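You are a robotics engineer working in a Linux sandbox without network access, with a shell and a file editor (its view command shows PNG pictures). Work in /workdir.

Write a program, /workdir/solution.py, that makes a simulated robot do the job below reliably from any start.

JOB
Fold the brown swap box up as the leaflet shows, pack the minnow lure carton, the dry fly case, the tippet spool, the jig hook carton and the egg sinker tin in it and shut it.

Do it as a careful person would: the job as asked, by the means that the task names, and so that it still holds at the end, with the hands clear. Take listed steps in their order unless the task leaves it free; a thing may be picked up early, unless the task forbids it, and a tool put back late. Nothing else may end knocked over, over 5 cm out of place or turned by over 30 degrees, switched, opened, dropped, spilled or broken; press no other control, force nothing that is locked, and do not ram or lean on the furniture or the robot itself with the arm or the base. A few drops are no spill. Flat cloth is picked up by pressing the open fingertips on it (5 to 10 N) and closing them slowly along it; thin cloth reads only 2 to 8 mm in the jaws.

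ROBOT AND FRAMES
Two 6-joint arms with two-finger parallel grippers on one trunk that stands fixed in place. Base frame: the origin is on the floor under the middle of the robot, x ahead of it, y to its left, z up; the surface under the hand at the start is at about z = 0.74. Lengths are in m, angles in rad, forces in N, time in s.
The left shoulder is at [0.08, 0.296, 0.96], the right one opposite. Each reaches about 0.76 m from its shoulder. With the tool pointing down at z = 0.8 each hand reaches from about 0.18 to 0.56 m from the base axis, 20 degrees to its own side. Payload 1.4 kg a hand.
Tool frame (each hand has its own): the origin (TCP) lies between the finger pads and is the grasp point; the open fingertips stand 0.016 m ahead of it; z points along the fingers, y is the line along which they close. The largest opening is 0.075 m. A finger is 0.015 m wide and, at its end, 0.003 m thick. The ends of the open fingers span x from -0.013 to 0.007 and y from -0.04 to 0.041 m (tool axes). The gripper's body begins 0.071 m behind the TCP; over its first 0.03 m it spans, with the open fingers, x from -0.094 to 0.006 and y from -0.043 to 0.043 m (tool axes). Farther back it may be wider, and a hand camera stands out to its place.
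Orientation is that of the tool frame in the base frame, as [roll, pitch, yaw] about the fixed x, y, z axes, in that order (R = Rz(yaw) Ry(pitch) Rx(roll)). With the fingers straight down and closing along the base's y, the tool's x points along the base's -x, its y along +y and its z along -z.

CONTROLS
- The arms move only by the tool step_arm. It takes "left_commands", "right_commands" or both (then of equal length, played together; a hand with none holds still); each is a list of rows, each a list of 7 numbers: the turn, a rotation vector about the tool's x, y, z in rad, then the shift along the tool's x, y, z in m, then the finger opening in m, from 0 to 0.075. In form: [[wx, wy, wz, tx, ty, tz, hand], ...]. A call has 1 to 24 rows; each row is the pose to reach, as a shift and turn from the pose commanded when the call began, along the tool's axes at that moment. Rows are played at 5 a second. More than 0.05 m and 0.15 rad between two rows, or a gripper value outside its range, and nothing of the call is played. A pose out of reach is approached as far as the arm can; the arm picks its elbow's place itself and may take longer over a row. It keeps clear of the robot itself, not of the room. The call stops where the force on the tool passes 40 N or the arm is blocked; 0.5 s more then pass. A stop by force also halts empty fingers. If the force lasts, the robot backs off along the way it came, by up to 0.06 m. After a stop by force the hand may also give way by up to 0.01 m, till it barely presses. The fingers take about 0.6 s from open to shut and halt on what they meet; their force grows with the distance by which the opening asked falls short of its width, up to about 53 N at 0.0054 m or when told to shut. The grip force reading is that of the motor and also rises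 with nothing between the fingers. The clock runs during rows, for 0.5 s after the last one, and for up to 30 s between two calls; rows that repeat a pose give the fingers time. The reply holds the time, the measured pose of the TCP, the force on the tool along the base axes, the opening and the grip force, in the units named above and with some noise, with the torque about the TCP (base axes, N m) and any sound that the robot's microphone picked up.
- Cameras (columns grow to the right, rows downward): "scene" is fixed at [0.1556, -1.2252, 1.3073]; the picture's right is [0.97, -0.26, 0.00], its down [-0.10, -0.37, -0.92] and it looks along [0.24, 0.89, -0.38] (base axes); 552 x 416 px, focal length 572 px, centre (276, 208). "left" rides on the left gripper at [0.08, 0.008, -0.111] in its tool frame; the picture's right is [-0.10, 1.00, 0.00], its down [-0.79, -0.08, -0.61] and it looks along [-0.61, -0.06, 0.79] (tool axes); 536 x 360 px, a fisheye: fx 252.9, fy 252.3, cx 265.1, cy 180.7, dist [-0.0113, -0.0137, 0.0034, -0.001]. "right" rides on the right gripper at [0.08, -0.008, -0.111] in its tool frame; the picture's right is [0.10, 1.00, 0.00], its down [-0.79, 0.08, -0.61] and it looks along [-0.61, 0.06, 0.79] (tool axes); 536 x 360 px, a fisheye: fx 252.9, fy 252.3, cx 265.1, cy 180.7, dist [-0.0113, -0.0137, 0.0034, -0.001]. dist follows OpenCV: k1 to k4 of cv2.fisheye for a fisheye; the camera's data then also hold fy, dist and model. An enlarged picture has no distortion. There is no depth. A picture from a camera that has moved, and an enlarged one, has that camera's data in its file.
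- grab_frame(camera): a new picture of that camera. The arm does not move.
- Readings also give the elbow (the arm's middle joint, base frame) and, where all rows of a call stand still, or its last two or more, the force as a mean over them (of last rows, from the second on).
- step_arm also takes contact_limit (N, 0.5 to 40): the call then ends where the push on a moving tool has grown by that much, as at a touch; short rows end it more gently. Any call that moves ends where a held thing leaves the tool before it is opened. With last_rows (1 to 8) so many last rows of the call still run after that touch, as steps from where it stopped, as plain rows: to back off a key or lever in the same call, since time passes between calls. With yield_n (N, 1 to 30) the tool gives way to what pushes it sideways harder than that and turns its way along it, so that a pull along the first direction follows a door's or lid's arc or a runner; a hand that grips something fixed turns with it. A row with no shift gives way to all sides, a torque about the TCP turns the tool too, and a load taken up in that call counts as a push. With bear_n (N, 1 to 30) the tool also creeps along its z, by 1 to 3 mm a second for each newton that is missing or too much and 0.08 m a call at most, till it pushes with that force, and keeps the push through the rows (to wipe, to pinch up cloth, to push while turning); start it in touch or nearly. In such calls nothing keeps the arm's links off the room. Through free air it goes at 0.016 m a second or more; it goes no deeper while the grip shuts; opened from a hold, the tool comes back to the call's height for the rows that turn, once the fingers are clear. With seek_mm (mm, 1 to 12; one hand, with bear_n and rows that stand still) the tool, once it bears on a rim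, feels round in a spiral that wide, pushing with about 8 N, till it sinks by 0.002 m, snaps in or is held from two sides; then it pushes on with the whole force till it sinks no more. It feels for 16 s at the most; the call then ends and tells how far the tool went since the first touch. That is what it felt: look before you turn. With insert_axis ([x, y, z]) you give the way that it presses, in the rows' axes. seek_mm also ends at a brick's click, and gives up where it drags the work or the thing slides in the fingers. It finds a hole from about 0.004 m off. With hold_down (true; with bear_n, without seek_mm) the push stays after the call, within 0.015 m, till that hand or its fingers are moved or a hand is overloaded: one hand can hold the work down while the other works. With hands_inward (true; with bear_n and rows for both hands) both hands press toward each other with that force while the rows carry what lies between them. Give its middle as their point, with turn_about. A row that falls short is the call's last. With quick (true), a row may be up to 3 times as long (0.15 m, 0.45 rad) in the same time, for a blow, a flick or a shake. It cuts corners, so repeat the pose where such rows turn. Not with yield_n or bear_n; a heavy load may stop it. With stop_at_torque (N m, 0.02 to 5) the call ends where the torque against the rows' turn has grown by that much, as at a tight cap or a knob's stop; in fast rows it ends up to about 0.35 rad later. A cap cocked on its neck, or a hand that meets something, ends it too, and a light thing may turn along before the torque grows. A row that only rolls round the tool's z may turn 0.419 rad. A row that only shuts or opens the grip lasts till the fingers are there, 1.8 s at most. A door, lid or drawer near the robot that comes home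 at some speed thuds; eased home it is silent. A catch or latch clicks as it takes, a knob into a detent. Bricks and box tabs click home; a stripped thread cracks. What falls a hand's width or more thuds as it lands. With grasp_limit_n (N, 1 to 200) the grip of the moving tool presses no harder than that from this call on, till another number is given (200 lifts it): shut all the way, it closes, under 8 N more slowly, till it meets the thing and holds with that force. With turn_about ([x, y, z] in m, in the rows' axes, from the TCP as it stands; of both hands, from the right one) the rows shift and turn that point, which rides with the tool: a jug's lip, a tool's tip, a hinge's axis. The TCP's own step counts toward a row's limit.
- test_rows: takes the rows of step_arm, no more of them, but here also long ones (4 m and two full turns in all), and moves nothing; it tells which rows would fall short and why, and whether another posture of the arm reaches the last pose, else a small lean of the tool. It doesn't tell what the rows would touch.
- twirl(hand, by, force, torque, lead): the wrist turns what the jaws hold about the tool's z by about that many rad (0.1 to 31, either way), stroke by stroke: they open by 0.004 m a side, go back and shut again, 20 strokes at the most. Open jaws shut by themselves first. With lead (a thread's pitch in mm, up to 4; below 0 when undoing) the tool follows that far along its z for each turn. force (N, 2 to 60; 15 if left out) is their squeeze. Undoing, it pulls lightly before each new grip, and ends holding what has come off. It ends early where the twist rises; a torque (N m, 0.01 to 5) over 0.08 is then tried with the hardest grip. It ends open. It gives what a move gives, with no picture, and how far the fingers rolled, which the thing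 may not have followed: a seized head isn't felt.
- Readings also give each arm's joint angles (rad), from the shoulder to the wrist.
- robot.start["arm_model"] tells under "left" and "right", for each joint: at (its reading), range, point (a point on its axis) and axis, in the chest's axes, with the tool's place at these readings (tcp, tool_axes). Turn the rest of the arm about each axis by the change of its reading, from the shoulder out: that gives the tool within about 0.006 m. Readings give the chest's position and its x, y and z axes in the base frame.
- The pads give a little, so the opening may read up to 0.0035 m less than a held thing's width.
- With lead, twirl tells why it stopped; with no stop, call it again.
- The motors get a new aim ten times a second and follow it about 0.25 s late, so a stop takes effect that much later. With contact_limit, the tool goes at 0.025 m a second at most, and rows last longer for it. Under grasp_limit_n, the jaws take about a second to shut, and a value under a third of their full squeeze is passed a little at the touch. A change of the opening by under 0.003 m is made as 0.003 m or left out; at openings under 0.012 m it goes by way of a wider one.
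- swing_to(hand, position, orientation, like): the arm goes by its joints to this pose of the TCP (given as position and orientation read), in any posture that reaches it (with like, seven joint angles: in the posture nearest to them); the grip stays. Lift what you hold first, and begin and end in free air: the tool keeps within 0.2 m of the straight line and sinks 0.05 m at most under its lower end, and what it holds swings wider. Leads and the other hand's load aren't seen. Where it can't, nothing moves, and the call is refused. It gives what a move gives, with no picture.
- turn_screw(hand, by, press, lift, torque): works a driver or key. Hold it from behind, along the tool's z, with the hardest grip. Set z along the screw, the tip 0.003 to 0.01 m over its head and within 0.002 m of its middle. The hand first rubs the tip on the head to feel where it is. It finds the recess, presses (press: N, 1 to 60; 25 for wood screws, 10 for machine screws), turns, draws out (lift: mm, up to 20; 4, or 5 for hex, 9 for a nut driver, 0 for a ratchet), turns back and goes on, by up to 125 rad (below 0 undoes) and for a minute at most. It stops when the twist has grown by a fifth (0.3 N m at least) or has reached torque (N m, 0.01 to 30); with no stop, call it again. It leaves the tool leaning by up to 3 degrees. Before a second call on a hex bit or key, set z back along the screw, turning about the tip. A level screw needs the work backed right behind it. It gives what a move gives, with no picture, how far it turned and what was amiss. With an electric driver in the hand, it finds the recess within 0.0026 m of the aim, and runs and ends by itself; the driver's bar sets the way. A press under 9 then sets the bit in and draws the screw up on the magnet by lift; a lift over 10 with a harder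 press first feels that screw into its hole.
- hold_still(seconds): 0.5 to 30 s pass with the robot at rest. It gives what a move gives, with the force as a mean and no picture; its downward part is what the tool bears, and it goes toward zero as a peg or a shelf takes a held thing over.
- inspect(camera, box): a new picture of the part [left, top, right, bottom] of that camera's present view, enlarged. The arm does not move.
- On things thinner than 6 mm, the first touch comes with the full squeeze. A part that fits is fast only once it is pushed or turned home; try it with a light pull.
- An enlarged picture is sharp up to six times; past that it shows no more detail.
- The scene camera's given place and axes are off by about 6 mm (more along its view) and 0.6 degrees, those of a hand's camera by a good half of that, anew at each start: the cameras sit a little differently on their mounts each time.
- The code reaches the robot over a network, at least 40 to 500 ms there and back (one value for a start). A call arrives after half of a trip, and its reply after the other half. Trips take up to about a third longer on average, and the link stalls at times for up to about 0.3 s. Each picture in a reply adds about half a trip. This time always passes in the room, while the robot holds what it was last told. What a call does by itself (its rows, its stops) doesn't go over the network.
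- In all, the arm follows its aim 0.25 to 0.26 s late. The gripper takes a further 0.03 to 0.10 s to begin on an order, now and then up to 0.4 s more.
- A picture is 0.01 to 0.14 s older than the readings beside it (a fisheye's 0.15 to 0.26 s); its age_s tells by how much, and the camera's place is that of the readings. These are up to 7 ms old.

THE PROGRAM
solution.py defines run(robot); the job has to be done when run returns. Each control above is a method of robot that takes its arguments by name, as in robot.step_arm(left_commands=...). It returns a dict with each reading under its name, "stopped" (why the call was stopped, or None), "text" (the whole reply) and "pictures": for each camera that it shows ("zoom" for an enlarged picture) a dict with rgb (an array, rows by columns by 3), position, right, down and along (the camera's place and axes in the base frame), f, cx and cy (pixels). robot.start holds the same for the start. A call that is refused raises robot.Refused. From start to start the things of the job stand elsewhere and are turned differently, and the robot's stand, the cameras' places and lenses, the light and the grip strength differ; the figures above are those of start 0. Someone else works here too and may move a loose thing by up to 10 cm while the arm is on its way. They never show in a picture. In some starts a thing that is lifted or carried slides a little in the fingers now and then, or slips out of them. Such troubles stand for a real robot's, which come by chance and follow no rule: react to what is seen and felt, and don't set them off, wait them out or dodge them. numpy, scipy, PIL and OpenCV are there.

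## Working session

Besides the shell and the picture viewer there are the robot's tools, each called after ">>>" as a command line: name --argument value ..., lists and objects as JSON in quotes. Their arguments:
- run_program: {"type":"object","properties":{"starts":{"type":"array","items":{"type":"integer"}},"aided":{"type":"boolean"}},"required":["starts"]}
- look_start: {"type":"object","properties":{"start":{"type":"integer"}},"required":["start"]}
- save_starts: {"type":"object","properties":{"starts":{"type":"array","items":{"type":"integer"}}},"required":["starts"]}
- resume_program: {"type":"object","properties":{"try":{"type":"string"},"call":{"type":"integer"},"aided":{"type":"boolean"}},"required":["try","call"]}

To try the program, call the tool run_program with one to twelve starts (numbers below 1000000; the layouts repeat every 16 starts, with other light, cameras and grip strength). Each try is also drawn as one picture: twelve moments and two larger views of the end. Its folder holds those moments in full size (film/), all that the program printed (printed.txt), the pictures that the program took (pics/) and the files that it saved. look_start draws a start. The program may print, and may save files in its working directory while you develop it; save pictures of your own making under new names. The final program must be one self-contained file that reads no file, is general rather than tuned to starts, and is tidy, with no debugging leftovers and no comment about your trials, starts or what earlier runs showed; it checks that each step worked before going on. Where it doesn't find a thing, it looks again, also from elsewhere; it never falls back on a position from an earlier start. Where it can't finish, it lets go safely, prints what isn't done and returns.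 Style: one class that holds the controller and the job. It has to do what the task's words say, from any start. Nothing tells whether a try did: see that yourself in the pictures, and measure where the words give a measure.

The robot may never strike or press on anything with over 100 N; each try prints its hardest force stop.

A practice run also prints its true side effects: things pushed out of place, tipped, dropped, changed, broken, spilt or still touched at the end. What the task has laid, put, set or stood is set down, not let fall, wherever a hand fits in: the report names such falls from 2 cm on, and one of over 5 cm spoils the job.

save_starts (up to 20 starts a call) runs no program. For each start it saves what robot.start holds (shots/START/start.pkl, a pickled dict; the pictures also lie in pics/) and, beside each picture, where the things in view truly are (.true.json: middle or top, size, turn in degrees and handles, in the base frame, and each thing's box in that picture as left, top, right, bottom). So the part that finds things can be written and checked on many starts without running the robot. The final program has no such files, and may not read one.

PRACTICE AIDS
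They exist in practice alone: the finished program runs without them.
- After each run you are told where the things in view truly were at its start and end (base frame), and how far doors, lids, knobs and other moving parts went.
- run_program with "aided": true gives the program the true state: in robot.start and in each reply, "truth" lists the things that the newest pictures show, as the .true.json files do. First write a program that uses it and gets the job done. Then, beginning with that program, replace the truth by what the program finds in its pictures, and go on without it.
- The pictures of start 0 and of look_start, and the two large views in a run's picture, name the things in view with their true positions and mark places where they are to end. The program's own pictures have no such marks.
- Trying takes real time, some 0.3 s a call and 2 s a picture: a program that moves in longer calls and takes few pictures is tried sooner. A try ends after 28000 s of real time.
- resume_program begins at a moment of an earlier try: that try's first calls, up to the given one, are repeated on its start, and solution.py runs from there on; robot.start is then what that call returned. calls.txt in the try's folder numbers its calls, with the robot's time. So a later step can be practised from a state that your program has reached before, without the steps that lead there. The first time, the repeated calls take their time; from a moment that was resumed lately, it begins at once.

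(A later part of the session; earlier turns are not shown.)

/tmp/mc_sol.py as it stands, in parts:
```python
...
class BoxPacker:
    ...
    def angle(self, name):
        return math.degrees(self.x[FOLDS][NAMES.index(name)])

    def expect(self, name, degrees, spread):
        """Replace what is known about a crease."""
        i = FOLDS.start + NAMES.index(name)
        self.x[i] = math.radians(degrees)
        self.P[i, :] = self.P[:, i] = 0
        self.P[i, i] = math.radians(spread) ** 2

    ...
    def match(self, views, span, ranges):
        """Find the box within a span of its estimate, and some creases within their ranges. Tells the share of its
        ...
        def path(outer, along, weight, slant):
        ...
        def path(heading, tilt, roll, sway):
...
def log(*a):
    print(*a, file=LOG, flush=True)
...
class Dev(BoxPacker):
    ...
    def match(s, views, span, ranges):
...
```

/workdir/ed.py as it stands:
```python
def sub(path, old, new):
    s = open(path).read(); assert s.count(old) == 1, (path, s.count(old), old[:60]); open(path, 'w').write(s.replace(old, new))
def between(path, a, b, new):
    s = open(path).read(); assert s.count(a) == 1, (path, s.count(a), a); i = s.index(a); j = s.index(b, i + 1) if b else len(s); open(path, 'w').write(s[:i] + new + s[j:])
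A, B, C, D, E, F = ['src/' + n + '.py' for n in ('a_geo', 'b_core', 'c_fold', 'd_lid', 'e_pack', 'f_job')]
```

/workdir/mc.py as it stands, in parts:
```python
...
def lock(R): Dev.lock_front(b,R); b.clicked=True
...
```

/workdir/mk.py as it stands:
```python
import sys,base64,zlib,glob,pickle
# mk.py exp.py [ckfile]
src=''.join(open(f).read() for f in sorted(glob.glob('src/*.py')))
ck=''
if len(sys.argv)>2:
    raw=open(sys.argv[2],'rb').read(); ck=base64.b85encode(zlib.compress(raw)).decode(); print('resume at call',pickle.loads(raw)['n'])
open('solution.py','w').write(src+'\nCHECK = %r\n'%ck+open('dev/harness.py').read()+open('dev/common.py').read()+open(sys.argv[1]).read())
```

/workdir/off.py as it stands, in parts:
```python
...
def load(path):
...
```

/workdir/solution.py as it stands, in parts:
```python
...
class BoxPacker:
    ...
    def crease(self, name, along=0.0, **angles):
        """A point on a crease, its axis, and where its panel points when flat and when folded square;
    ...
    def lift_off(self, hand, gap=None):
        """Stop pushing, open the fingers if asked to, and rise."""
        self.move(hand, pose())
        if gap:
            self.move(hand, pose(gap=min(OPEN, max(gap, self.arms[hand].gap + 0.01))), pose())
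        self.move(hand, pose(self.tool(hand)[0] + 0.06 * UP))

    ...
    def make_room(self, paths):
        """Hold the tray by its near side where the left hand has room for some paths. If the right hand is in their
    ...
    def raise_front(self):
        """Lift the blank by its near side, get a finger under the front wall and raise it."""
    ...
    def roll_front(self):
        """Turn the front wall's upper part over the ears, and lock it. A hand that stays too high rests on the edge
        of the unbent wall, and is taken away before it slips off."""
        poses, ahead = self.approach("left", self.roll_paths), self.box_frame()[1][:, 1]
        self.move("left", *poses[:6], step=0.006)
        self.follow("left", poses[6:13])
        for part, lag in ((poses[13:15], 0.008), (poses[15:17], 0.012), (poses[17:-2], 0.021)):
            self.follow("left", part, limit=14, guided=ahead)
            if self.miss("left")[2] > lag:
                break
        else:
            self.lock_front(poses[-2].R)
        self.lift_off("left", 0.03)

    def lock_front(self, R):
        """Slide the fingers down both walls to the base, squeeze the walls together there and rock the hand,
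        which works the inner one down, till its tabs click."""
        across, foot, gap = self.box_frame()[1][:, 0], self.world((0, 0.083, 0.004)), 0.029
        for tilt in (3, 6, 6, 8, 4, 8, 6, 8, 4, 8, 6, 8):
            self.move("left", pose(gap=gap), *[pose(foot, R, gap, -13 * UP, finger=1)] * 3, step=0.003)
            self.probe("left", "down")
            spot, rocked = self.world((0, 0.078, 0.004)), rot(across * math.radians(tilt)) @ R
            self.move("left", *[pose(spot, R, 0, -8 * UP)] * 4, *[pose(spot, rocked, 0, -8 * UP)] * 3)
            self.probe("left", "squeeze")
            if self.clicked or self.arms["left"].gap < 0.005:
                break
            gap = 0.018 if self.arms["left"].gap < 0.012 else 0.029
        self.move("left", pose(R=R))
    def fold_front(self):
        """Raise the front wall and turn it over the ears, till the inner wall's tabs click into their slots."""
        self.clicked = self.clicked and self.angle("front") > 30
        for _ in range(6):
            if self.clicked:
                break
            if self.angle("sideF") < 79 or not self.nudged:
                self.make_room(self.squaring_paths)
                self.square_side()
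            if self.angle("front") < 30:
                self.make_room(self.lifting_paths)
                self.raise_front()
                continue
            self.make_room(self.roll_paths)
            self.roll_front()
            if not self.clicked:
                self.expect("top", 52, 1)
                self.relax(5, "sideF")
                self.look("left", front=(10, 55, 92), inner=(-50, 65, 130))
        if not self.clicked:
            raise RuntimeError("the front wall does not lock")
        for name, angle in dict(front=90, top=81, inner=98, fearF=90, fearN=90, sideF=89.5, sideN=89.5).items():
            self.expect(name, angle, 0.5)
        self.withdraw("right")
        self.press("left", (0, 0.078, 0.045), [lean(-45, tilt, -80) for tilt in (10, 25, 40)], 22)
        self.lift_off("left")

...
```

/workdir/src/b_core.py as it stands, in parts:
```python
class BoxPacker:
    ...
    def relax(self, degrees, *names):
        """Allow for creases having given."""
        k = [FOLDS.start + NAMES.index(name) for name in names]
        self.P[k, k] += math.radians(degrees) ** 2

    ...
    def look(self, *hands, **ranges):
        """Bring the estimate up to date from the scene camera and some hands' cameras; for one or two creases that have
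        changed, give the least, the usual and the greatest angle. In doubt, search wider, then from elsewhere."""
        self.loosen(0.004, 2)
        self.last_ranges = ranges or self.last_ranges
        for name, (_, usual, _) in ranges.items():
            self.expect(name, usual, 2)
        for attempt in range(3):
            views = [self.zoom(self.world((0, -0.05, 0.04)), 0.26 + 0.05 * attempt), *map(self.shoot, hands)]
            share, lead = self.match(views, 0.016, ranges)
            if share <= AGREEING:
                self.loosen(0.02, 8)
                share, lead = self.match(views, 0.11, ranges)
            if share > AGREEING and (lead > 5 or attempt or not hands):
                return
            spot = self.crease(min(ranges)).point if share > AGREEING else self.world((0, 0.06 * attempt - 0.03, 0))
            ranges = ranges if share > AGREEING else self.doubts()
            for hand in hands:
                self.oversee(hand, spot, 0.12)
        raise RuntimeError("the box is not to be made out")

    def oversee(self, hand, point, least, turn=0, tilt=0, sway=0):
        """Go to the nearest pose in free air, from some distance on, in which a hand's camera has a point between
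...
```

```bash
cd /workdir && sed -n '314,470p' src/b_core.py
```

```text
            distances = [np.linalg.norm(b - np.clip(b, *PLATFORM), axis=1) for b in (balls, asked)]
            distances.append((self.home + (0.197, 0, 0) - balls) @ EASEL)
            distances.append((np.linalg.norm(balls[:, None] - others, axis=2) - sizes).min(1))
            own_shoulder = np.minimum(balls, 1.0) * UP + arm.points[0] * (1, 1, 0)
            distances.append(np.linalg.norm(balls - own_shoulder, axis=1) - 0.045)
            distances.append(np.linalg.norm(balls[:, :2], axis=1) - 0.03)
            if working:
                height[:FINGER_BALLS] = np.inf
            else:
                distances.append(card.query(balls)[0] - CARD)
            return (np.min(distances + [height], 0) - radii).min()

        return room

    def best_fit(self, hand, paths, enough=0.0):
        """The first list of poses with enough reach and room to spare, or else the best; and what it has to spare."""
        room, best = self.surroundings(hand, working=True), (-np.inf, None)
        for poses in paths:
            try:
                rows = self.line(hand, poses)
            except RuntimeError:
                continue
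            spare = min(min(row.reach / 4 - 0.012, room(row.q, row.grip, row.give) - 0.009) for row in rows)
            if spare > best[0]:
                best = spare, poses
            if spare > enough:
                break
        return best

    def first_fit(self, hand, paths, enough=0.0):
        spare, poses = self.best_fit(hand, paths, enough)
        if spare < -0.014:
            raise RuntimeError("the %s hand has no room to work" % hand)
        self.remark("fit", hand, round(spare, 3))
        return poses

    @staticmethod
    def route(nodes, room, margin):
        """The shortest free way from the first to the second of some joint angles, by way of the others."""
        def leg_rows(i, j):
            count = 2 + int(np.abs(nodes[i] - nodes[j]).max() / 0.1)
            return [*np.linspace(nodes[i], nodes[j], count)[1:], nodes[j]]

        def free(i, j):
            span = np.abs(nodes[i] - nodes[j]).max()
            return all(room(nodes[i] + (nodes[j] - nodes[i]) * t) >
                       min(margin, needs[i] + 0.04 * t * span, needs[j] + 0.04 * (1 - t) * span)
                       for t in np.linspace(0, 1, 3 + int(span / 0.04))[1:-1])

        needs, checked = [min(margin, room(q) - 0.003) for q in nodes], set()
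        cost = np.linalg.norm((np.array(nodes)[:, None] - nodes) * (1, 1, 1, 0.5, 0.5, 0.3), axis=2) + 0.05
        while True:
            lengths, onward = dijkstra(cost, indices=1, return_predecessors=True)
            if np.isinf(lengths[0]):
                return []
            legs = [(0, onward[0])]
            while legs[-1][1] != 1:
                legs.append((legs[-1][1], onward[legs[-1][1]]))
            blocked = [leg for leg in legs if leg not in checked and not free(*leg)]
            if not blocked:
                return [q for leg in legs for q in leg_rows(*leg)]
            checked.update(legs)
            for i, j in blocked:
                cost[i, j] = cost[j, i] = np.inf

    def swing(self, hand, target, margin=0.02):
        """Go to a pose through free air, joint by joint, by way of other poses where something is in the way."""
        arm, room, goal = self.arms[hand], self.surroundings(hand), self.line(hand, [target])[0]
        ends, gap, random = [arm.q_aim, goal.q], max(goal.grip, arm.grip), np.random.default_rng(0)
        retreats = (0.05, 0), (0.12, 0), (0.2, 0), (0, 0.06), (0, 0.15), (0.1, 0.1), (0.12, 0.2), (0.2, 0.12)
        vias = [inverse(arm, p - back * R[:, 2] + rise * UP, R)[0]
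                for p, R in (forward(arm, q)[:2] for q in ends) for back, rise in retreats]
        vias.append(self.solve(hand, PARK[hand], DOWN)[0])
        for _ in range(4):
            vias = [q for q in np.clip(vias, arm.low, arm.high) if room(q, gap) > margin]
            way = self.route([arm.q_aim, goal.q] + vias, lambda q: room(q, gap), margin)
            rows = [SimpleNamespace(q=q, grip=goal.grip if 2 * i >= len(way) else gap, wrench=np.zeros(6), give=0)
                    for i, q in enumerate(way)]
            if rows and self.play({hand: rows}):
                if arm.in_step and np.abs(arm.q_sent - arm.q)[[0, 4, 5]].max() < 0.03:
                    return
                self.synchronise(hand)
                self.move(hand, target)
                return
            if not arm.in_step:
                self.move(hand, pose(self.tool(hand)[0] + (0.02, 0, 0.02)))
            vias += [q + random.normal(0, spread, 6) for q in ends for spread in np.linspace(0.05, 0.35, 30)]
        raise RuntimeError("the %s hand finds no free way to %s" % (hand, np.round(target.p, 3)))

    def come_back(self, hand, target):
        """Swing to a pose, if looking has left the hand some way from it."""
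        arm = self.arms[hand]
        here, there = (forward(arm, q)[0] for q in (arm.q_aim, self.line(hand, [target])[0].q))
        if np.linalg.norm(there - here) > 0.025:
            self.remark("come back", hand)
            self.swing(hand, target)

    def approach(self, hand, paths, look=None, enough=0.0):
        """Go to the start of the first fitting path and look from there, till things are where they were thought to be.
        Gives the path as it is then."""
        def begins_here(path):
            shift, turn = np.linalg.norm(path[0].p - start.p), np.linalg.norm(unrot(path[0].R.T @ start.R))
            return max(shift / 0.12, turn) < 0.1 + 0.05 * attempt

        poses = self.first_fit(hand, paths(), enough)
        for attempt in range(5):
            start = poses[0]
            self.swing(hand, start)
            (look or self.look)(hand)
            options = list(paths())
            poses = self.first_fit(hand, options, enough)
            spare, close = self.best_fit(hand, filter(begins_here, options), enough)
            if spare > min(enough, self.best_fit(hand, [poses])[0]) - 0.005:
                self.come_back(hand, close[0])
                return close
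        raise RuntimeError("things do not keep still")

    # ------------------------------------------------------------------ pictures

    def shoot(self, hand):
        arm = self.arms[hand]
        self.send({hand: [(arm.q_sent, arm.grip)]})
        return self.view(hand, self.robot.grab_frame(camera=hand)["pictures"][hand])

    def zoom(self, point, half):
        """An enlarged scene picture of the room around a point."""
        pic = self.scene
        Q = (point - pic["position"]) @ np.c_[pic["right"], pic["down"], pic["along"]]
        middle, size = project(pic, Q), vec(1, 0.75) * half * pic["f"] / Q[2]
        box = np.clip([middle - size, middle + size], 0, pic["rgb"].shape[1::-1]).astype(int).ravel().tolist()
        return self.view("scene", self.robot.inspect(camera="scene", box=box)["pictures"]["zoom"])

    def view(self, camera, pic):
        """A picture with all that is needed to place its camera."""
        view = SimpleNamespace(camera=camera, pic=pic, rgb=pic["rgb"].astype(np.float32), wobble=np.zeros(6))
        view.hidden = np.zeros(pic["rgb"].shape[:2], np.uint8)
        balls = [self.balls(hand) for hand in HANDS if hand != camera] + [*map(shoulder_balls, self.arms.values())]
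        view.balls, view.radii = (np.concatenate(part) for part in zip(*balls))
        if camera in HANDS:
            arm = self.arms[camera]
            view.q, view.gap, view.terms = arm.q, arm.gap, error_terms(arm, arm.q, self.slack(camera))
            p, R = self.mount(camera)
            for part in finger_parts(arm.gap):
                dense = part[:, None, None] + (part[None, :, None] - part[:, None, None]) * vec(0, .33, .66)[:, None]
                dense = dense.reshape(-1, 3)
                cv2.fillConvexPoly(view.hidden, cv2.convexHull(project(pic, (dense - p) @ R).astype(np.int32)), 1)
            margin = 9 if self.P[ARM[camera].mount, ARM[camera].mount][4, 4] < 0.001 ** 2 else 25
            view.hidden = cv2.dilate(view.hidden, np.ones((margin, margin), np.uint8))
            rows, columns = np.indices(view.hidden.shape)
            view.hidden[np.hypot(columns - pic["cx"], rows - pic["cy"]) > 250] = 1
        view.hidden[:3], view.hidden[-3:], view.hidden[:, :3], view.hidden[:, -3:] = 1, 1, 1, 1
        return view

    def mount(self, hand):
        p, R = camera_mount(hand)
        error = self.x[ARM[hand].mount]
        return p + error[3:], rot(error[:3]) @ R
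```

```bash
cd /workdir && cat src/f_job.py; cat exp/f4.py; python3 - <<'E'
from PIL import Image
r='runs/078_start320005/'
ims=[Image.open(r+f'o_{n}_{c}.jpg') for n in ('0443','0539') for c in ('scene','left')]
print([i.size for i in ims])
W=900
ims=[i.resize((W,int(i.height*W/i.width))) for i in ims]
H=max(i.height for i in ims)
o=Image.new('RGB',(2*W,2*H))
for k,i in enumerate(ims): o.paste(i,((k%2)*W,(k//2)*H))
o.save('v/a.jpg')
E
```

```text
    # ------------------------------------------------------------------ the job

    def let_go(self):
        """Set down what is held and take both hands out of the way, as far as that can be done."""
        troubles = RuntimeError, self.robot.Refused
        if self.arms["left"].grip == 0 and self.arms["left"].gap > 0.02:
            with contextlib.suppress(*troubles):
                self.set_down()
        for hands in (HANDS, ["right"], ["left"]):
            with contextlib.suppress(*troubles):
                self.withdraw(*hands)

    def persist(self, step):
        """Do a step; after a failure, let go, look at the box and go on with what is left of it.
        Gives the last trouble if the step stays undone."""
        for attempt in range(3):
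            try:
                if attempt and self.calibrated:
                    self.survey("right")
                    self.withdraw("right")
                return step()
            except (RuntimeError, ValueError, cv2.error, self.robot.Refused) as error:
                trouble = error
                self.remark("TROUBLE", repr(error))
                self.let_go()
        return trouble

    def work(self):
        """Do the steps in the leaflet's order, and say what is left undone."""
        steps = [(self.find, "find the blank"),
                 (self.fold_sides, "fold up the sides"),
                 (self.fold_ears, "fold in the ears"),
                 (self.fold_front, "fold and lock the front wall"),
                 (self.fold_back, "raise the back wall and the lid"),
                 (self.fold_wings, "fold the lid's wings and flap"),
                 (self.pack, "pack the goods"),
                 (self.shut, "shut the box")]
        for i, (step, _) in enumerate(steps):
            trouble = self.persist(step)
            if trouble:
                print("Stopped because %s. Not done: %s." % (trouble, "; ".join(words for _, words in steps[i:])))
                return
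        self.let_go()
        print("The box is folded, packed and shut.")


def run(robot):
    BoxPacker(robot).work()
SNAPS = ()
HIGH = [False, False]
def _on_panel(s, name, point, **angles):
    if HIGH[1] and name == "inner" and angles.get("top", 0) + angles.get("inner", 0) < 75:
        point = point + vec(0, 0.010, 0)
    return BoxPacker.on_panel(s, name, point, **angles)
def _roll_front(s):
    HIGH[1], HIGH[0] = HIGH[0], False
    if HIGH[1]: log('TROUBLE forced high roll')
    try: BoxPacker.roll_front(s)
    finally: HIGH[1] = False
Dev.on_panel, Dev.roll_front = _on_panel, _roll_front
def main(b):
    HIGH[0] = int(round(abs(b.robot.start["left_position"][0]) * 1e4)) % 2 == 0
    steps(b, 'fold_front')
[(828, 624), (804, 540), (828, 624), (804, 540)]
```

View /workdir/v/a.jpg

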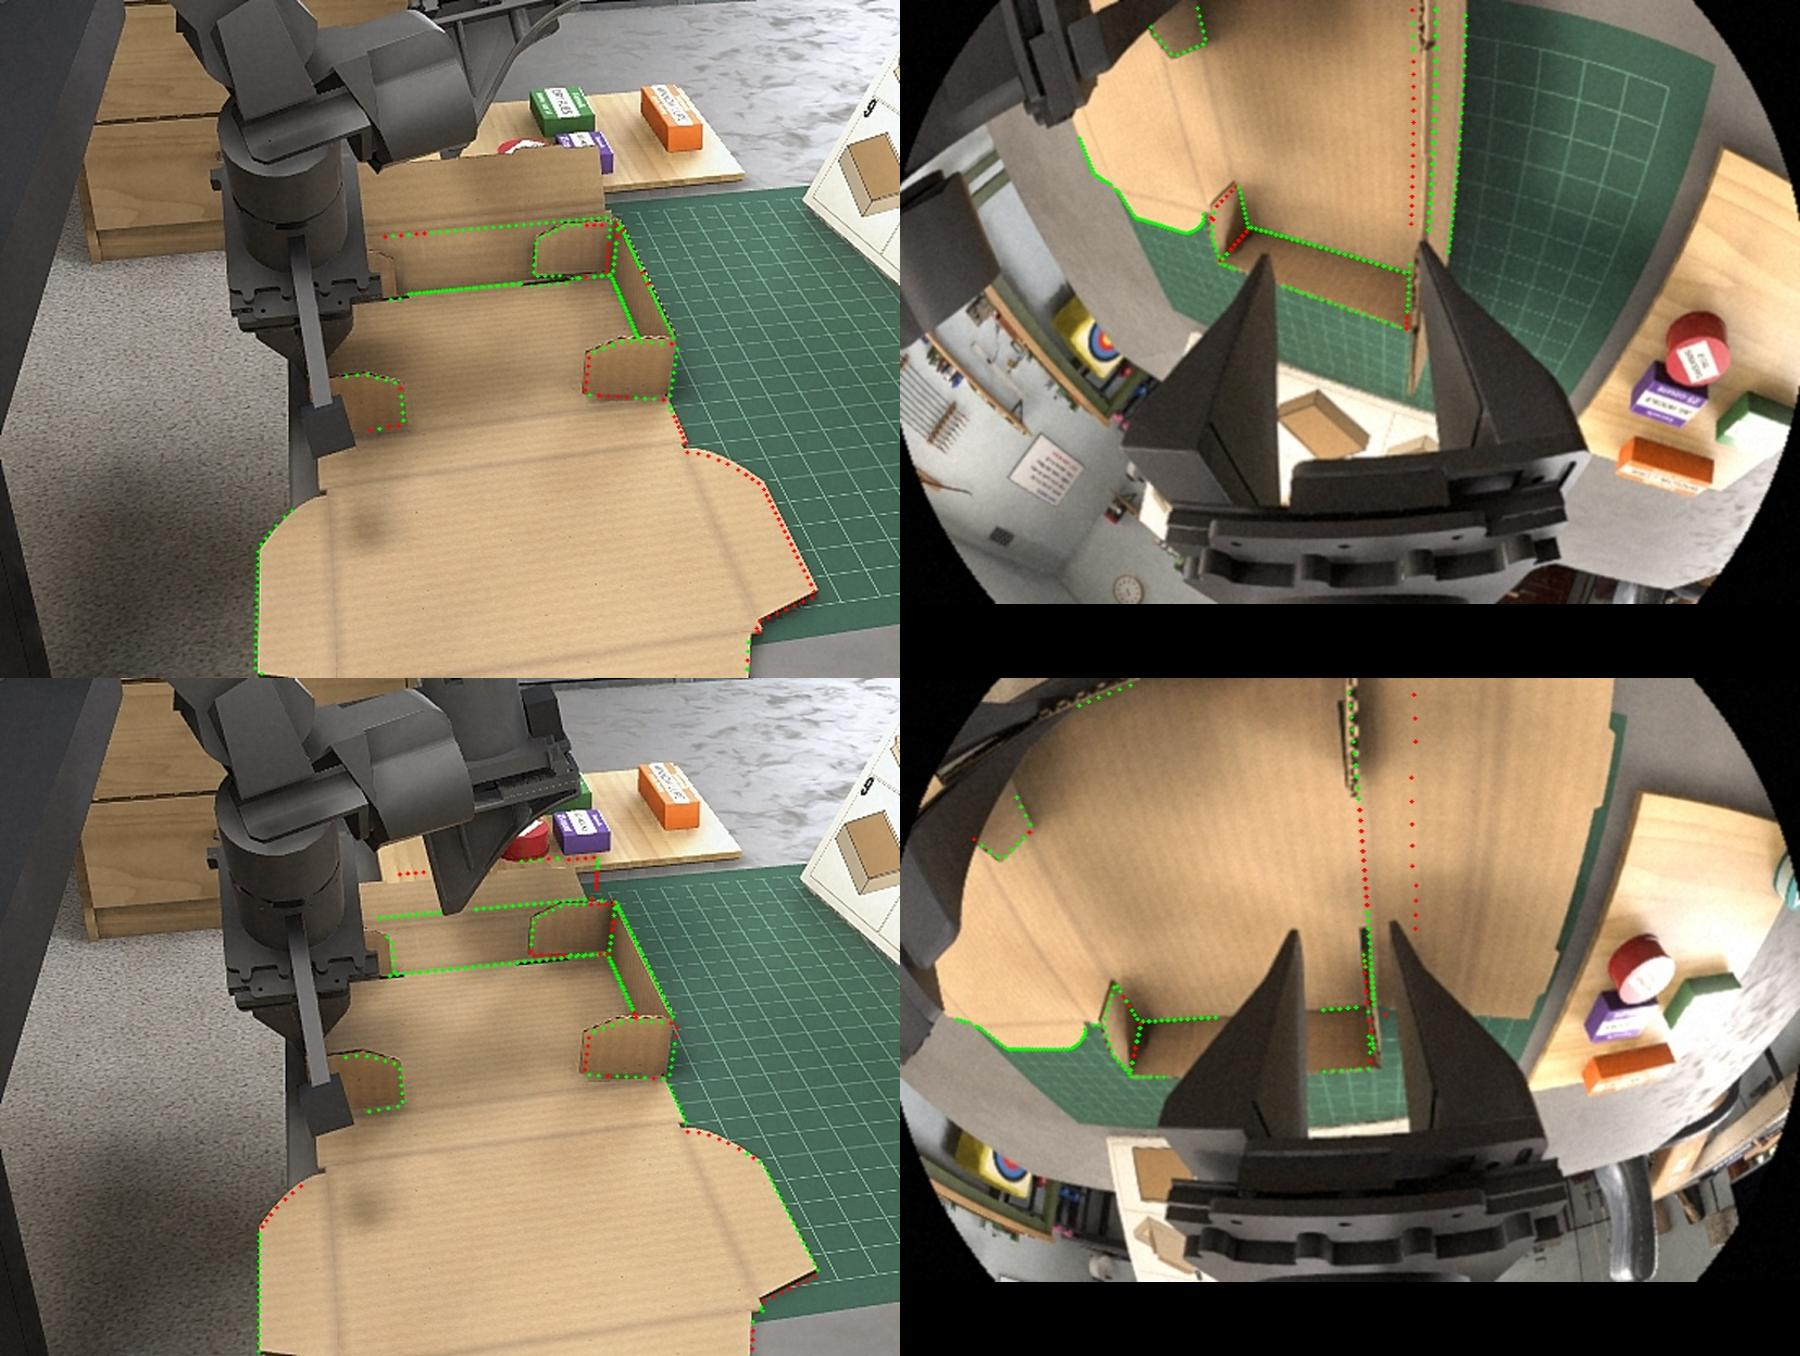

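```bash
cd /workdir && cat off.py; cat t68.py; nproc; grep -H -E 'look.*front .*inner' runs/0[5-7]*/log.txt | cut -c1-140
```

```text
"""offline replay of saved looks"""
import pickle, glob, sys, re
src = ''.join(open('src/%s.py' % k).read() for k in ('a_geo', 'b_core', 'c_fold', 'd_lid', 'e_pack'))
exec(src)
CHECK = None
import builtins
_h = open('dev/harness.py').read().replace("open('log.txt', 'w')", "sys.stdout")
exec(_h); exec(open('dev/common.py').read())
def load(path):
    d = pickle.load(open(path, 'rb'))
    b = BoxPacker.__new__(BoxPacker)
    b.x, b.P, b.arms = d['x'].copy(), d['P'].copy(), d['arms']
    views = []
    for v in d['views']:
        v = SimpleNamespace(**v); v.rgb = v.pic['rgb'].astype(np.float32); v.wobble = np.zeros(6); views.append(v)
    T = {TN[k]: t['now'] for k, t in d['truth'].items() if k in TN}
    fresh = {TN[k] for k, t in d['truth'].items() if k in TN and t['n'] >= d['n'] - 3}
    return b, views, T, fresh, d
def doubtful(b):
    return [k for k, v in zip(NAMES, np.diag(b.P)[FOLDS]) if v > math.radians(4) ** 2]
exec(open('off.py').read())
import time
np.set_printoptions(precision=1,suppress=True,linewidth=170)
cases=[]
for f in sorted(glob.glob('runs/0[5-7]*/log.txt'))[::-1]:
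    if f.split('/')[1][:3]<'056': continue
    for l in open(f,errors='ignore'):
        if l.startswith('====='): mark=l[6:].strip()
        m=re.match(r'\s+look (\d+) (\S+) (\d+)/(\d+) (\d+)/(\d+)  d',l)
        if m:
            a,b,c,d=map(int,m.groups()[2:])
            if d and c/d<.8: cases.append((f[:-7]+'m_%s_16.pkl'%m.group(1),mark,a,b,c,d))
part=int(sys.argv[1]); n=0; t=time.time()
fb=BoxPacker.fit_box; seen=[]
def fit_box(s,view,*a,**k):
    c=fb(s,view,*a,**k); seen.append((s.x,c,s.local(s.tool(view.camera)[0]) if view.camera in HANDS else None)); return c
BoxPacker.fit_box=fit_box
for path,mark,*cnt in cases[part::2]:
    if time.time()-t>500: break
    try: b,views,T,fresh,d=load(path)
    except Exception as e: continue
    if len(views)!=2: continue
    seen.clear(); r=b.match(views,d['span'],d['ranges']); n+=1
    if len(seen)>2 and seen[-1][0] is b.x and seen[-1][1][0]>=.8*seen[-1][1][1]:
        print(path[5:-7],mark,cnt,seen[1][1],seen[-1][1],(seen[-1][2]-seen[1][2])*1e3,len(seen))
print(n,'of',len(cases[part::2]))
2
runs/052_start15/log.txt:  look 0367 0.84 315/385 175/200  d 5 2 -0 at 399 -87 -1 front 56/53 top 61/55 inner 35/62 fearF 80/84
runs/052_start15/log.txt:  look 0385 0.93 328/365 348/361  d -1 2 -0 at 398 -88 -2 front 54/52 top 47/55 inner 70/62 fearF 80/84
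runs/052_start15/log.txt:  look 0430 0.95 322/344 215/223  d 1 -3 -0 at 399 -91 -2 front 42/43 top 52/56 inner 66/63
runs/052_start15/log.txt:  look 0480 0.70 255/363 166/242  d -3 5 1 at 396 -84 -0 front 36/17 top 39/50 inner 76/57 sideF 84/69
runs/052_start15/log.txt:  look 0487 0.59 269/423 122/242  d 0 0 0 at 396 -84 -0 front 36/17 top 39/50 inner 76/57 sideF 84/69 sideN 89/83
runs/052_start15/log.txt:  look 0487 0.58 109/383 63/280 span 110 d 0 0 0 at 396 -84 -0 front 36/17 top 39/50 inner 76/57 sideF 84/69 sideN 
runs/052_start15/log.txt:  look 0487 0.78 141/343 76/312 span 110 d 3 -2 -0 at 399 -87 -1 front 67/17 top 40/50 inner 74/57 sideF 68/69 side
runs/052_start15/log.txt:  look 0498 0.70 318/373 188/346  d -5 -0 0 at 394 -87 -0 front 69/18 top 42/50 inner 63/57
runs/052_start15/log.txt:  look 0542 0.88 319/357 207/240  d -0 1 -0 at 394 -86 -0 front 49/15 top 27/47 inner 11/53
runs/052_start8/log.txt:  look 0417 0.68 223/272 156/286  d 1 -6 -0 at 392 -172 -0 front 85/90 top 66/77 inner 96/102 sideF 84/88 fearF 85/9
runs/052_start8/log.txt:  look 0507 0.62 127/202 78/129 span 110 d 17 6 1 at 426 -182 1 front 67/90 top 90/80 inner 94/100 back 50/? lid 72/
runs/052_start8/log.txt:  look 0517 0.33 58/178 155/472  d 0 0 0 at 410 -216 -10 front 67/89 top 90/80 inner 94/99 lid 72/2 flap 42/1 fearN 
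runs/052_start8/log.txt:  look 0517 0.33 58/184 137/404 span 110 d 0 0 0 at 410 -216 -10 front 67/89 top 90/80 inner 94/99 lid 72/2 flap 42/
runs/052_start8/log.txt:  look 0517 0.44 108/175 66/220 span 110 d 0 0 0 at 410 -216 -10 front 67/89 top 90/80 inner 94/99 lid 72/2 flap 42/
runs/052_start8/log.txt:  look 0521 0.31 127/342 83/335  d 0 0 0 at 410 -216 -10 front 67/89 top 90/80 inner 94/99 lid 72/1 flap 42/1 sideN 
runs/052_start8/log.txt:  look 0521 0.30 83/180 62/311 span 110 d 0 0 0 at 410 -216 -10 front 67/89 top 90/80 inner 94/99 lid 72/1 flap 42/1
runs/052_start8/log.txt:  look 0521 0.34 73/163 121/416 span 110 d 0 0 0 at 410 -216 -10 front 67/89 top 90/80 inner 94/99 lid 72/1 flap 42/
runs/052_start8/log.txt:  look 0525 0.46 81/223 288/572  d 0 0 0 at 410 -216 -10 front 67/89 top 90/80 inner 94/99 back 50/28 lid 72/1 flap 
runs/052_start8/log.txt:  look 0525 0.50 111/229 278/552 span 110 d 0 0 0 at 410 -216 -10 front 67/89 top 90/80 inner 94/99 back 50/28 lid 7
runs/052_start8/log.txt:  look 0525 0.50 113/228 279/552 span 110 d 0 0 0 at 410 -216 -10 front 67/89 top 90/80 inner 94/99 back 50/28 lid 7
runs/057_start30/log.txt:  look 0509 0.74 lead 3  d 2 -7 -1 at 375 -214 -11 front 90/90 top 52/77 inner 127/102
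runs/057_start30/log.txt:  look 0513 0.82 lead 0  d -0 2 0 at 375 -213 -10 front 89/90 top 52/77 inner 111/102
runs/062_start62/log.txt:  look 0473 0.70 lead 2  d 2 -5 -1 at 377 -218 -10 front 89/90 top 52/75 inner 120/104
runs/062_start62/log.txt:  look 0477 0.77 lead 6  d -1 1 0 at 376 -216 -10 front 89/90 top 52/75 inner 120/104
runs/068_start145/log.txt:  look 0446 0.88 lead 3  d 1 0 -1 at 408 -230 -1 front 52/? inner -12/?
runs/068_start145/log.txt:  look 0450 0.86 lead 9  d -1 1 0 at 407 -229 -1 front 45/? inner -27/?
runs/077_start145/log.txt:  look 0370 0.75 lead 8  d 0 -3 -1 at 409 -200 -0 front 77/? inner -41/?
runs/077_start147/log.txt:  look 0360 0.84 lead 6  d -1 -1 0 at 398 -193 -0 front 94/? inner 127/?
runs/077_start147/log.txt:  look 0389 0.85 lead 13  d -1 -0 -0 at 398 -192 -0 front 94/? inner 127/?
runs/077_start147/log.txt:  look 0418 0.85 lead 1  d -1 0 -0 at 398 -192 0 front 94/? inner 127/?
runs/077_start147/log.txt:  look 0422 0.80 lead 3  d 2 1 -0 at 400 -191 0 front 24/? inner -37/?
runs/077_start153/log.txt:  look 0449 0.88 lead 27  d -0 -1 -0 at 389 -183 -0 front 75/? inner -42/?
runs/077_start160002/log.txt:  look 0425 0.83 lead 16  d 1 -5 -0 at 399 -99 -2 front 70/? inner -49/?
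runs/077_start160004/log.txt:  look 0351 0.86 lead 2  d 1 -4 -1 at 413 -147 -2 front 59/? inner 129/?
runs/077_start160004/log.txt:  look 0355 0.84 lead 1  d -3 2 0 at 410 -145 -2 front 48/? inner -48/?
runs/077_start320005/log.txt:  look 0419 0.86 lead 2  d 1 -4 -1 at 399 -147 -3 front 50/? inner 59/?
runs/077_start320005/log.txt:  look 0423 0.82 lead 18  d -1 3 -0 at 398 -144 -3 front 43/? inner -40/?
runs/078_start145/log.txt:  look 0407 0.89 lead 14  d -1 -2 -0 at 408 -200 -0 front 50/? inner 28/?
runs/078_start145/log.txt:  look 0430 0.80 lead 23  d -3 -1 0 at 434 -249 -19 front 22/? inner -51/?
runs/078_start147/log.txt:  look 0354 0.81 lead 4  d -2 0 0 at 409 -195 0 front 94/? inner 127/?
runs/078_start147/log.txt:  look 0358 0.77 lead 6  d 1 0 0 at 410 -194 0 front 30/? inner -50/?
runs/078_start153/log.txt:  look 0423 0.88 lead 24  d -2 -0 -1 at 388 -181 -0 front 43/? inner -40/?
runs/078_start160002/log.txt:  look 0426 0.83 lead 14  d -1 -0 0 at 402 -93 -2 front 44/? inner -41/?
runs/078_start160004/log.txt:  look 0333 0.86 lead 19  d 2 -0 -0 at 408 -146 -2 front 42/? inner -40/?
runs/078_start21/log.txt:  look 0344 0.84 lead 8  d 0 -1 -0 at 413 -152 -2 front 40/? inner 127/?
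runs/078_start21/log.txt:  look 0373 0.74 lead 9  d 1 5 0 at 411 -197 -20 front 44/? inner -42/?
runs/078_start320005/log.txt:  look 0443 0.82 lead 10  d 1 -1 -0 at 403 -145 -1 front 90/? inner 127/?
runs/078_start320005/log.txt:  look 0472 0.83 lead 4  d -0 2 0 at 402 -146 -1 front 89/? inner 127/?
runs/078_start320005/log.txt:  look 0476 0.82 lead 8  d 1 2 -0 at 404 -143 -1 front 55/? inner 130/?
runs/078_start320005/log.txt:  look 0505 0.86 lead 4  d -1 -1 -0 at 402 -146 -1 front 40/? inner 27/?
runs/078_start320005/log.txt:  look 0509 0.85 lead 5  d 1 4 0 at 403 -142 -1 front 34/? inner -37/?
runs/078_start320005/log.txt:  look 0539 0.82 lead 10  d 0 -4 -0 at 403 -148 -1 front 41/? inner 28/?
runs/078_start320005/log.txt:  look 0566 0.78 lead 23  d -5 0 -0 at 383 -192 -30 front 42/? inner 28/?
runs/078_start320005/log.txt:  look 0606 0.76 lead 26  d -5 -3 -0 at 384 -194 -30 front 42/? inner 28/?
```

```bash
cd /workdir && cat > t69.py <<'E'
exec(open('off.py').read())
import time
np.set_printoptions(precision=1,suppress=True,linewidth=170)
cases=[]
for f in sorted(glob.glob('runs/0[5-7]*/log.txt')):
    if f.split('/')[1][:3]<'066': continue
    for l in open(f,errors='ignore'):
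        m=re.match(r'\s+look (\d+) (\S+) lead (\S+) .*(front .* inner .*)',l)
        if m: cases.append((f[:-7]+'m_%s_16.pkl'%m.group(1),m.group(2),m.group(3),m.group(4)))
part=int(sys.argv[1])
for path,*old in cases[part::2]:
    try: b,views,T,fresh,d=load(path)
    except Exception as e: print(path,e); continue
    t=time.time()
    b.expect('inner',3,3)
    ranges=dict(front=(5,46,92),top=(-10,10,60))
    for k,v in ranges.items(): b.expect(k,v[1],2)
    r=b.match(views,d['span'],ranges)
    print(path[5:-7],old,'->',np.round(r,2),[round(b.angle(k)) for k in ('front','top','inner')],round(time.time()-t),flush=True)
E
(OMP_NUM_THREADS=1 python3 t69.py 0 > /tmp/a0 2>&1 &  OMP_NUM_THREADS=1 python3 t69.py 1 > /tmp/a1 2>&1; wait); sort /tmp/a0 /tmp/a1
```

```text
068_start145/m_0446 ['0.88', '3', 'front 52/? inner -12/?'] -> [0.9 2.5] [68, 13, 3] 5
068_start145/m_0450 ['0.86', '9', 'front 45/? inner -27/?'] -> [ 0.9 10.5] [54, 8, 2] 5
077_start145/m_0370 ['0.75', '8', 'front 77/? inner -41/?'] -> [0.8 9.1] [83, -5, 4] 10
077_start147/m_0360 ['0.84', '6', 'front 94/? inner 127/?'] -> [ 0.9 25. ] [37, -5, 3] 5
077_start147/m_0389 ['0.85', '13', 'front 94/? inner 127/?'] -> [0.9 1.2] [33, 3, 2] 4
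077_start147/m_0418 ['0.85', '1', 'front 94/? inner 127/?'] -> [0.9 0.5] [33, 3, 2] 4
077_start147/m_0422 ['0.80', '3', 'front 24/? inner -37/?'] -> [0.8 5.8] [39, -10, 3] 5
077_start153/m_0449 ['0.88', '27', 'front 75/? inner -42/?'] -> [0.8 5.5] [79, 0, 4] 5
077_start160002/m_0425 ['0.83', '16', 'front 70/? inner -49/?'] -> [0.8 1.8] [76, -2, 2] 5
077_start160004/m_0351 ['0.86', '2', 'front 59/? inner 129/?'] -> [0.9 3.1] [75, 0, 4] 5
077_start160004/m_0355 ['0.84', '1', 'front 48/? inner -48/?'] -> [0.9 0.7] [47, 8, 3] 5
077_start320005/m_0419 ['0.86', '2', 'front 50/? inner 59/?'] -> [0.8 1.8] [73, 3, 2] 5
077_start320005/m_0423 ['0.82', '18', 'front 43/? inner -40/?'] -> [0.9 2.3] [47, 8, 1] 5
078_start145/m_0407 ['0.89', '14', 'front 50/? inner 28/?'] -> [0.9 0.7] [19, 3, 2] 5
078_start145/m_0430 ['0.80', '23', 'front 22/? inner -51/?'] -> [0.9 0.5] [17, 7, 1] 7
078_start147/m_0354 ['0.81', '4', 'front 94/? inner 127/?'] -> [0.8 8.3] [37, -5, 3] 5
078_start147/m_0358 ['0.77', '6', 'front 30/? inner -50/?'] -> [ 0.8 10.6] [40, -10, 3] 5
078_start153/m_0423 ['0.88', '24', 'front 43/? inner -40/?'] -> [0.9 1.4] [47, 10, 2] 5
078_start160002/m_0426 ['0.83', '14', 'front 44/? inner -41/?'] -> [0.9 8.9] [46, 10, 2] 5
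078_start160004/m_0333 ['0.86', '19', 'front 42/? inner -40/?'] -> [0.9 9.8] [46, 10, 2] 5
078_start21/m_0344 ['0.84', '8', 'front 40/? inner 127/?'] -> [0.8 0.9] [51, 3, 1] 5
078_start21/m_0373 ['0.74', '9', 'front 44/? inner -42/?'] -> [0.8 8.5] [48, 8, 1] 12
078_start320005/m_0443 ['0.82', '10', 'front 90/? inner 127/?'] -> [ 0.8 13.2] [86, -11, 2] 5
078_start320005/m_0472 ['0.83', '4', 'front 89/? inner 127/?'] -> [0.9 0.3] [74, 31, 2] 5
078_start320005/m_0476 ['0.82', '8', 'front 55/? inner 130/?'] -> [ 0.8 18.5] [41, -5, 3] 5
078_start320005/m_0505 ['0.86', '4', 'front 40/? inner 27/?'] -> [0.9 9.8] [18, -6, 3] 5
078_start320005/m_0509 ['0.85', '5', 'front 34/? inner -37/?'] -> [0.9 3. ] [18, -5, 3] 5
078_start320005/m_0539 ['0.82', '10', 'front 41/? inner 28/?'] -> [0.9 0.1] [13, 3, 1] 4
078_start320005/m_0566 ['0.78', '23', 'front 42/? inner 28/?'] -> [0.9 1.3] [16, 0, 3] 7
078_start320005/m_0606 ['0.76', '26', 'front 42/? inner 28/?'] -> [ 0.8 37.3] [14, 3, 2] 7
```

```bash
cd /workdir && ls runs/052_start15/*.pkl | tail -30 | tr '\n' ' '; sed -e "s/b.expect('inner',3,3)/pass/; s/ranges=dict(front=(5,46,92),top=(-10,10,60))/ranges=dict(front=(10,46,60),top=(0,10,56),inner=(0,3,70))/" t69.py > t70.py; python3 - <<'E'
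s=open('/workdir/t70.py').read()
s=s.replace("part=int(sys.argv[1])","cases+=[('runs/052_start15/m_%s_16.pkl'%n,t) for n,t in (('0367','53 55 62'),('0385','52 55 62'),('0430','43 56 63'),('0480','17 50 57'),('0498','18 50 57'),('0542','15 47 53'))]\npart=int(sys.argv[1])")
open('/workdir/t70.py','w').write(s)
E
(OMP_NUM_THREADS=1 python3 t70.py 0 > /tmp/a0 2>&1 &  OMP_NUM_THREADS=1 python3 t70.py 1 > /tmp/a1 2>&1; wait); sort /tmp/a0 /tmp/a1
```

```text
runs/052_start15/m_0173_16.pkl runs/052_start15/m_0178_16.pkl runs/052_start15/m_0185_16.pkl runs/052_start15/m_0213_16.pkl runs/052_start15/m_0218_16.pkl runs/052_start15/m_0227_16.pkl runs/052_start15/m_0231_16.pkl runs/052_start15/m_0240_16.pkl runs/052_start15/m_0248_16.pkl runs/052_start15/m_0255_16.pkl runs/052_start15/m_0264_16.pkl runs/052_start15/m_0268_16.pkl runs/052_start15/m_0277_16.pkl runs/052_start15/m_0281_16.pkl runs/052_start15/m_0286_16.pkl runs/052_start15/m_0297_16.pkl runs/052_start15/m_0306_16.pkl runs/052_start15/m_0317_16.pkl runs/052_start15/m_0322_16.pkl runs/052_start15/m_0367_16.pkl runs/052_start15/m_0374_16.pkl runs/052_start15/m_0385_16.pkl runs/052_start15/m_0430_16.pkl runs/052_start15/m_0435_16.pkl runs/052_start15/m_0480_16.pkl runs/052_start15/m_0487_110.pkl runs/052_start15/m_0487_16.pkl runs/052_start15/m_0498_16.pkl runs/052_start15/m_0542_16.pkl runs/052_start15/recs.pkl 052_start15/m_0367 ['53 55 62'] -> [0.8 6.5] [57, 43, 71] 16
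052_start15/m_0385 ['52 55 62'] -> [ 0.9 60. ] [52, 54, 67] 16
052_start15/m_0430 ['43 56 63'] -> [ 0.9 26.7] [42, 55, 69] 16
052_start15/m_0480 ['17 50 57'] -> [ 0.8 33.1] [17, 50, 56] 33
052_start15/m_0498 ['18 50 57'] -> [ 0.9 11.7] [17, 42, 63] 17
052_start15/m_0542 ['15 47 53'] -> [ 0.9 20.6] [12, 47, 54] 18
068_start145/m_0446 ['0.88', '3', 'front 52/? inner -12/?'] -> [0.9 0.3] [51, 41, 0] 14
068_start145/m_0450 ['0.86', '9', 'front 45/? inner -27/?'] -> [0.9 5. ] [56, 6, 0] 14
077_start145/m_0370 ['0.75', '8', 'front 77/? inner -41/?'] -> [0.7 0.5] [45, 9, 2] 28
077_start147/m_0360 ['0.84', '6', 'front 94/? inner 127/?'] -> [ 0.9 16.8] [36, -1, 0] 13
077_start147/m_0389 ['0.85', '13', 'front 94/? inner 127/?'] -> [ 0.9 29.8] [32, 7, 0] 13
077_start147/m_0418 ['0.85', '1', 'front 94/? inner 127/?'] -> [ 0.9 19.6] [36, 0, 0] 12
077_start147/m_0422 ['0.80', '3', 'front 24/? inner -37/?'] -> [ 0.8 13.6] [36, -1, -1] 16
077_start153/m_0449 ['0.88', '27', 'front 75/? inner -42/?'] -> [0.8 4. ] [60, 22, 28] 16
077_start160002/m_0425 ['0.83', '16', 'front 70/? inner -49/?'] -> [0.8 1. ] [59, 13, 48] 16
077_start160004/m_0351 ['0.86', '2', 'front 59/? inner 129/?'] -> [0.8 5.7] [50, 41, 0] 16
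077_start160004/m_0355 ['0.84', '1', 'front 48/? inner -48/?'] -> [ 0.9 32.7] [47, 10, 3] 17
077_start320005/m_0419 ['0.86', '2', 'front 50/? inner 59/?'] -> [0.8 3.7] [45, 41, 7] 16
077_start320005/m_0423 ['0.82', '18', 'front 43/? inner -40/?'] -> [0.8 3.7] [46, 9, 2] 17
078_start145/m_0407 ['0.89', '14', 'front 50/? inner 28/?'] -> [0.9 6.7] [17, 0, 14] 15
078_start145/m_0430 ['0.80', '23', 'front 22/? inner -51/?'] -> [0.9 1. ] [16, -1, 13] 22
078_start147/m_0354 ['0.81', '4', 'front 94/? inner 127/?'] -> [ 0.8 15.5] [36, 0, 0] 13
078_start147/m_0358 ['0.77', '6', 'front 30/? inner -50/?'] -> [0.8 6.7] [37, -1, -1] 15
078_start153/m_0423 ['0.88', '24', 'front 43/? inner -40/?'] -> [0.9 8. ] [47, 10, 3] 16
078_start160002/m_0426 ['0.83', '14', 'front 44/? inner -41/?'] -> [ 0.9 13.7] [46, 10, 3] 14
078_start160004/m_0333 ['0.86', '19', 'front 42/? inner -40/?'] -> [ 0.9 17.3] [46, 10, 3] 15
078_start21/m_0344 ['0.84', '8', 'front 40/? inner 127/?'] -> [0.8 4.8] [46, 9, 2] 16
078_start21/m_0373 ['0.74', '9', 'front 44/? inner -42/?'] -> [0.8 2.4] [52, 1, 1] 41
078_start320005/m_0443 ['0.82', '10', 'front 90/? inner 127/?'] -> [0.8 6.4] [37, 42, 70] 30
078_start320005/m_0472 ['0.83', '4', 'front 89/? inner 127/?'] -> [0.9 1. ] [59, 28, 0] 15
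078_start320005/m_0476 ['0.82', '8', 'front 55/? inner 130/?'] -> [ 0.9 12.1] [37, 6, -1] 17
078_start320005/m_0505 ['0.86', '4', 'front 40/? inner 27/?'] -> [0.9 3. ] [16, 0, 0] 15
078_start320005/m_0509 ['0.85', '5', 'front 34/? inner -37/?'] -> [0.9 8.4] [15, -2, 5] 17
078_start320005/m_0539 ['0.82', '10', 'front 41/? inner 28/?'] -> [0.9 0.1] [9, 13, -1] 14
078_start320005/m_0566 ['0.78', '23', 'front 42/? inner 28/?'] -> [ 0.9 22.1] [13, 8, 1] 22
078_start320005/m_0606 ['0.76', '26', 'front 42/? inner 28/?'] -> [0.8 0.2] [13, 8, 1] 22
```

```bash
cd /workdir && mkdir -p bak/src_078 && cp src/*.py bak/src_078/ && cat > /tmp/e.py <<'E'
from ed import *
sub(C, '''            self.lock_front(poses[-2].R)
        self.lift_off("left", 0.03)
''', '''            self.lock_front(poses[-2].R)
        doubled = 0.005 < self.arms["left"].gap < 0.025
        self.lift_off("left", 0.03)
        if not self.clicked:
            self.review_front(doubled)

    def review_front(self, doubled):
        """See how a front wall stands that did not lock. Unless both of its plies were gripped, it has sprung back."""
        self.relax(5, "sideF")
        self.oversee("left", self.crease("front").point, 0.12)
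        if doubled:
            self.expect("top", 52, 1)
            self.look("left", front=(10, 55, 92), inner=(20, 65, 130))
        else:
            self.look("left", front=(10, 46, 60), top=(0, 10, 56), inner=(0, 3, 70))
''')
sub(C, '''                self.raise_front()
                continue
            self.make_room(self.roll_paths)
            self.roll_front()
            if not self.clicked:
                self.expect("top", 52, 1)
                self.relax(5, "sideF")
                self.look("left", front=(10, 55, 92), inner=(-50, 65, 130))
''', '''                self.raise_front()
            else:
                self.make_room(self.roll_paths)
                self.roll_front()
''')
sub(B, "for one or two creases that have\n        changed,", "for a few creases that have\n        changed,")
E
PYTHONPATH=. python3 /tmp/e.py && python3 mk.py exp/f4.py && grep -n "def look" -A3 src/b_core.py && python3 -c "import ast;ast.parse(open('solution.py').read())"
```

```text
767:    def look(self, *hands, **ranges):
768-        """Bring the estimate up to date from the scene camera and some hands' cameras; for a few creases that have
769-        changed, give the least, the usual and the greatest angle. In doubt, search wider, then from elsewhere."""
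770-        self.loosen(0.004, 2)
```

```bash
cd /workdir && sed -i 's/    HIGH\[0\] = int(round.*/    HIGH[0] = True/' exp/f4.py && python3 mk.py exp/f4.py && tail -5 exp/f4.py
```

```text
    finally: HIGH[1] = False
Dev.on_panel, Dev.roll_front = _on_panel, _roll_front
def main(b):
    HIGH[0] = True
    steps(b, 'fold_front')
```

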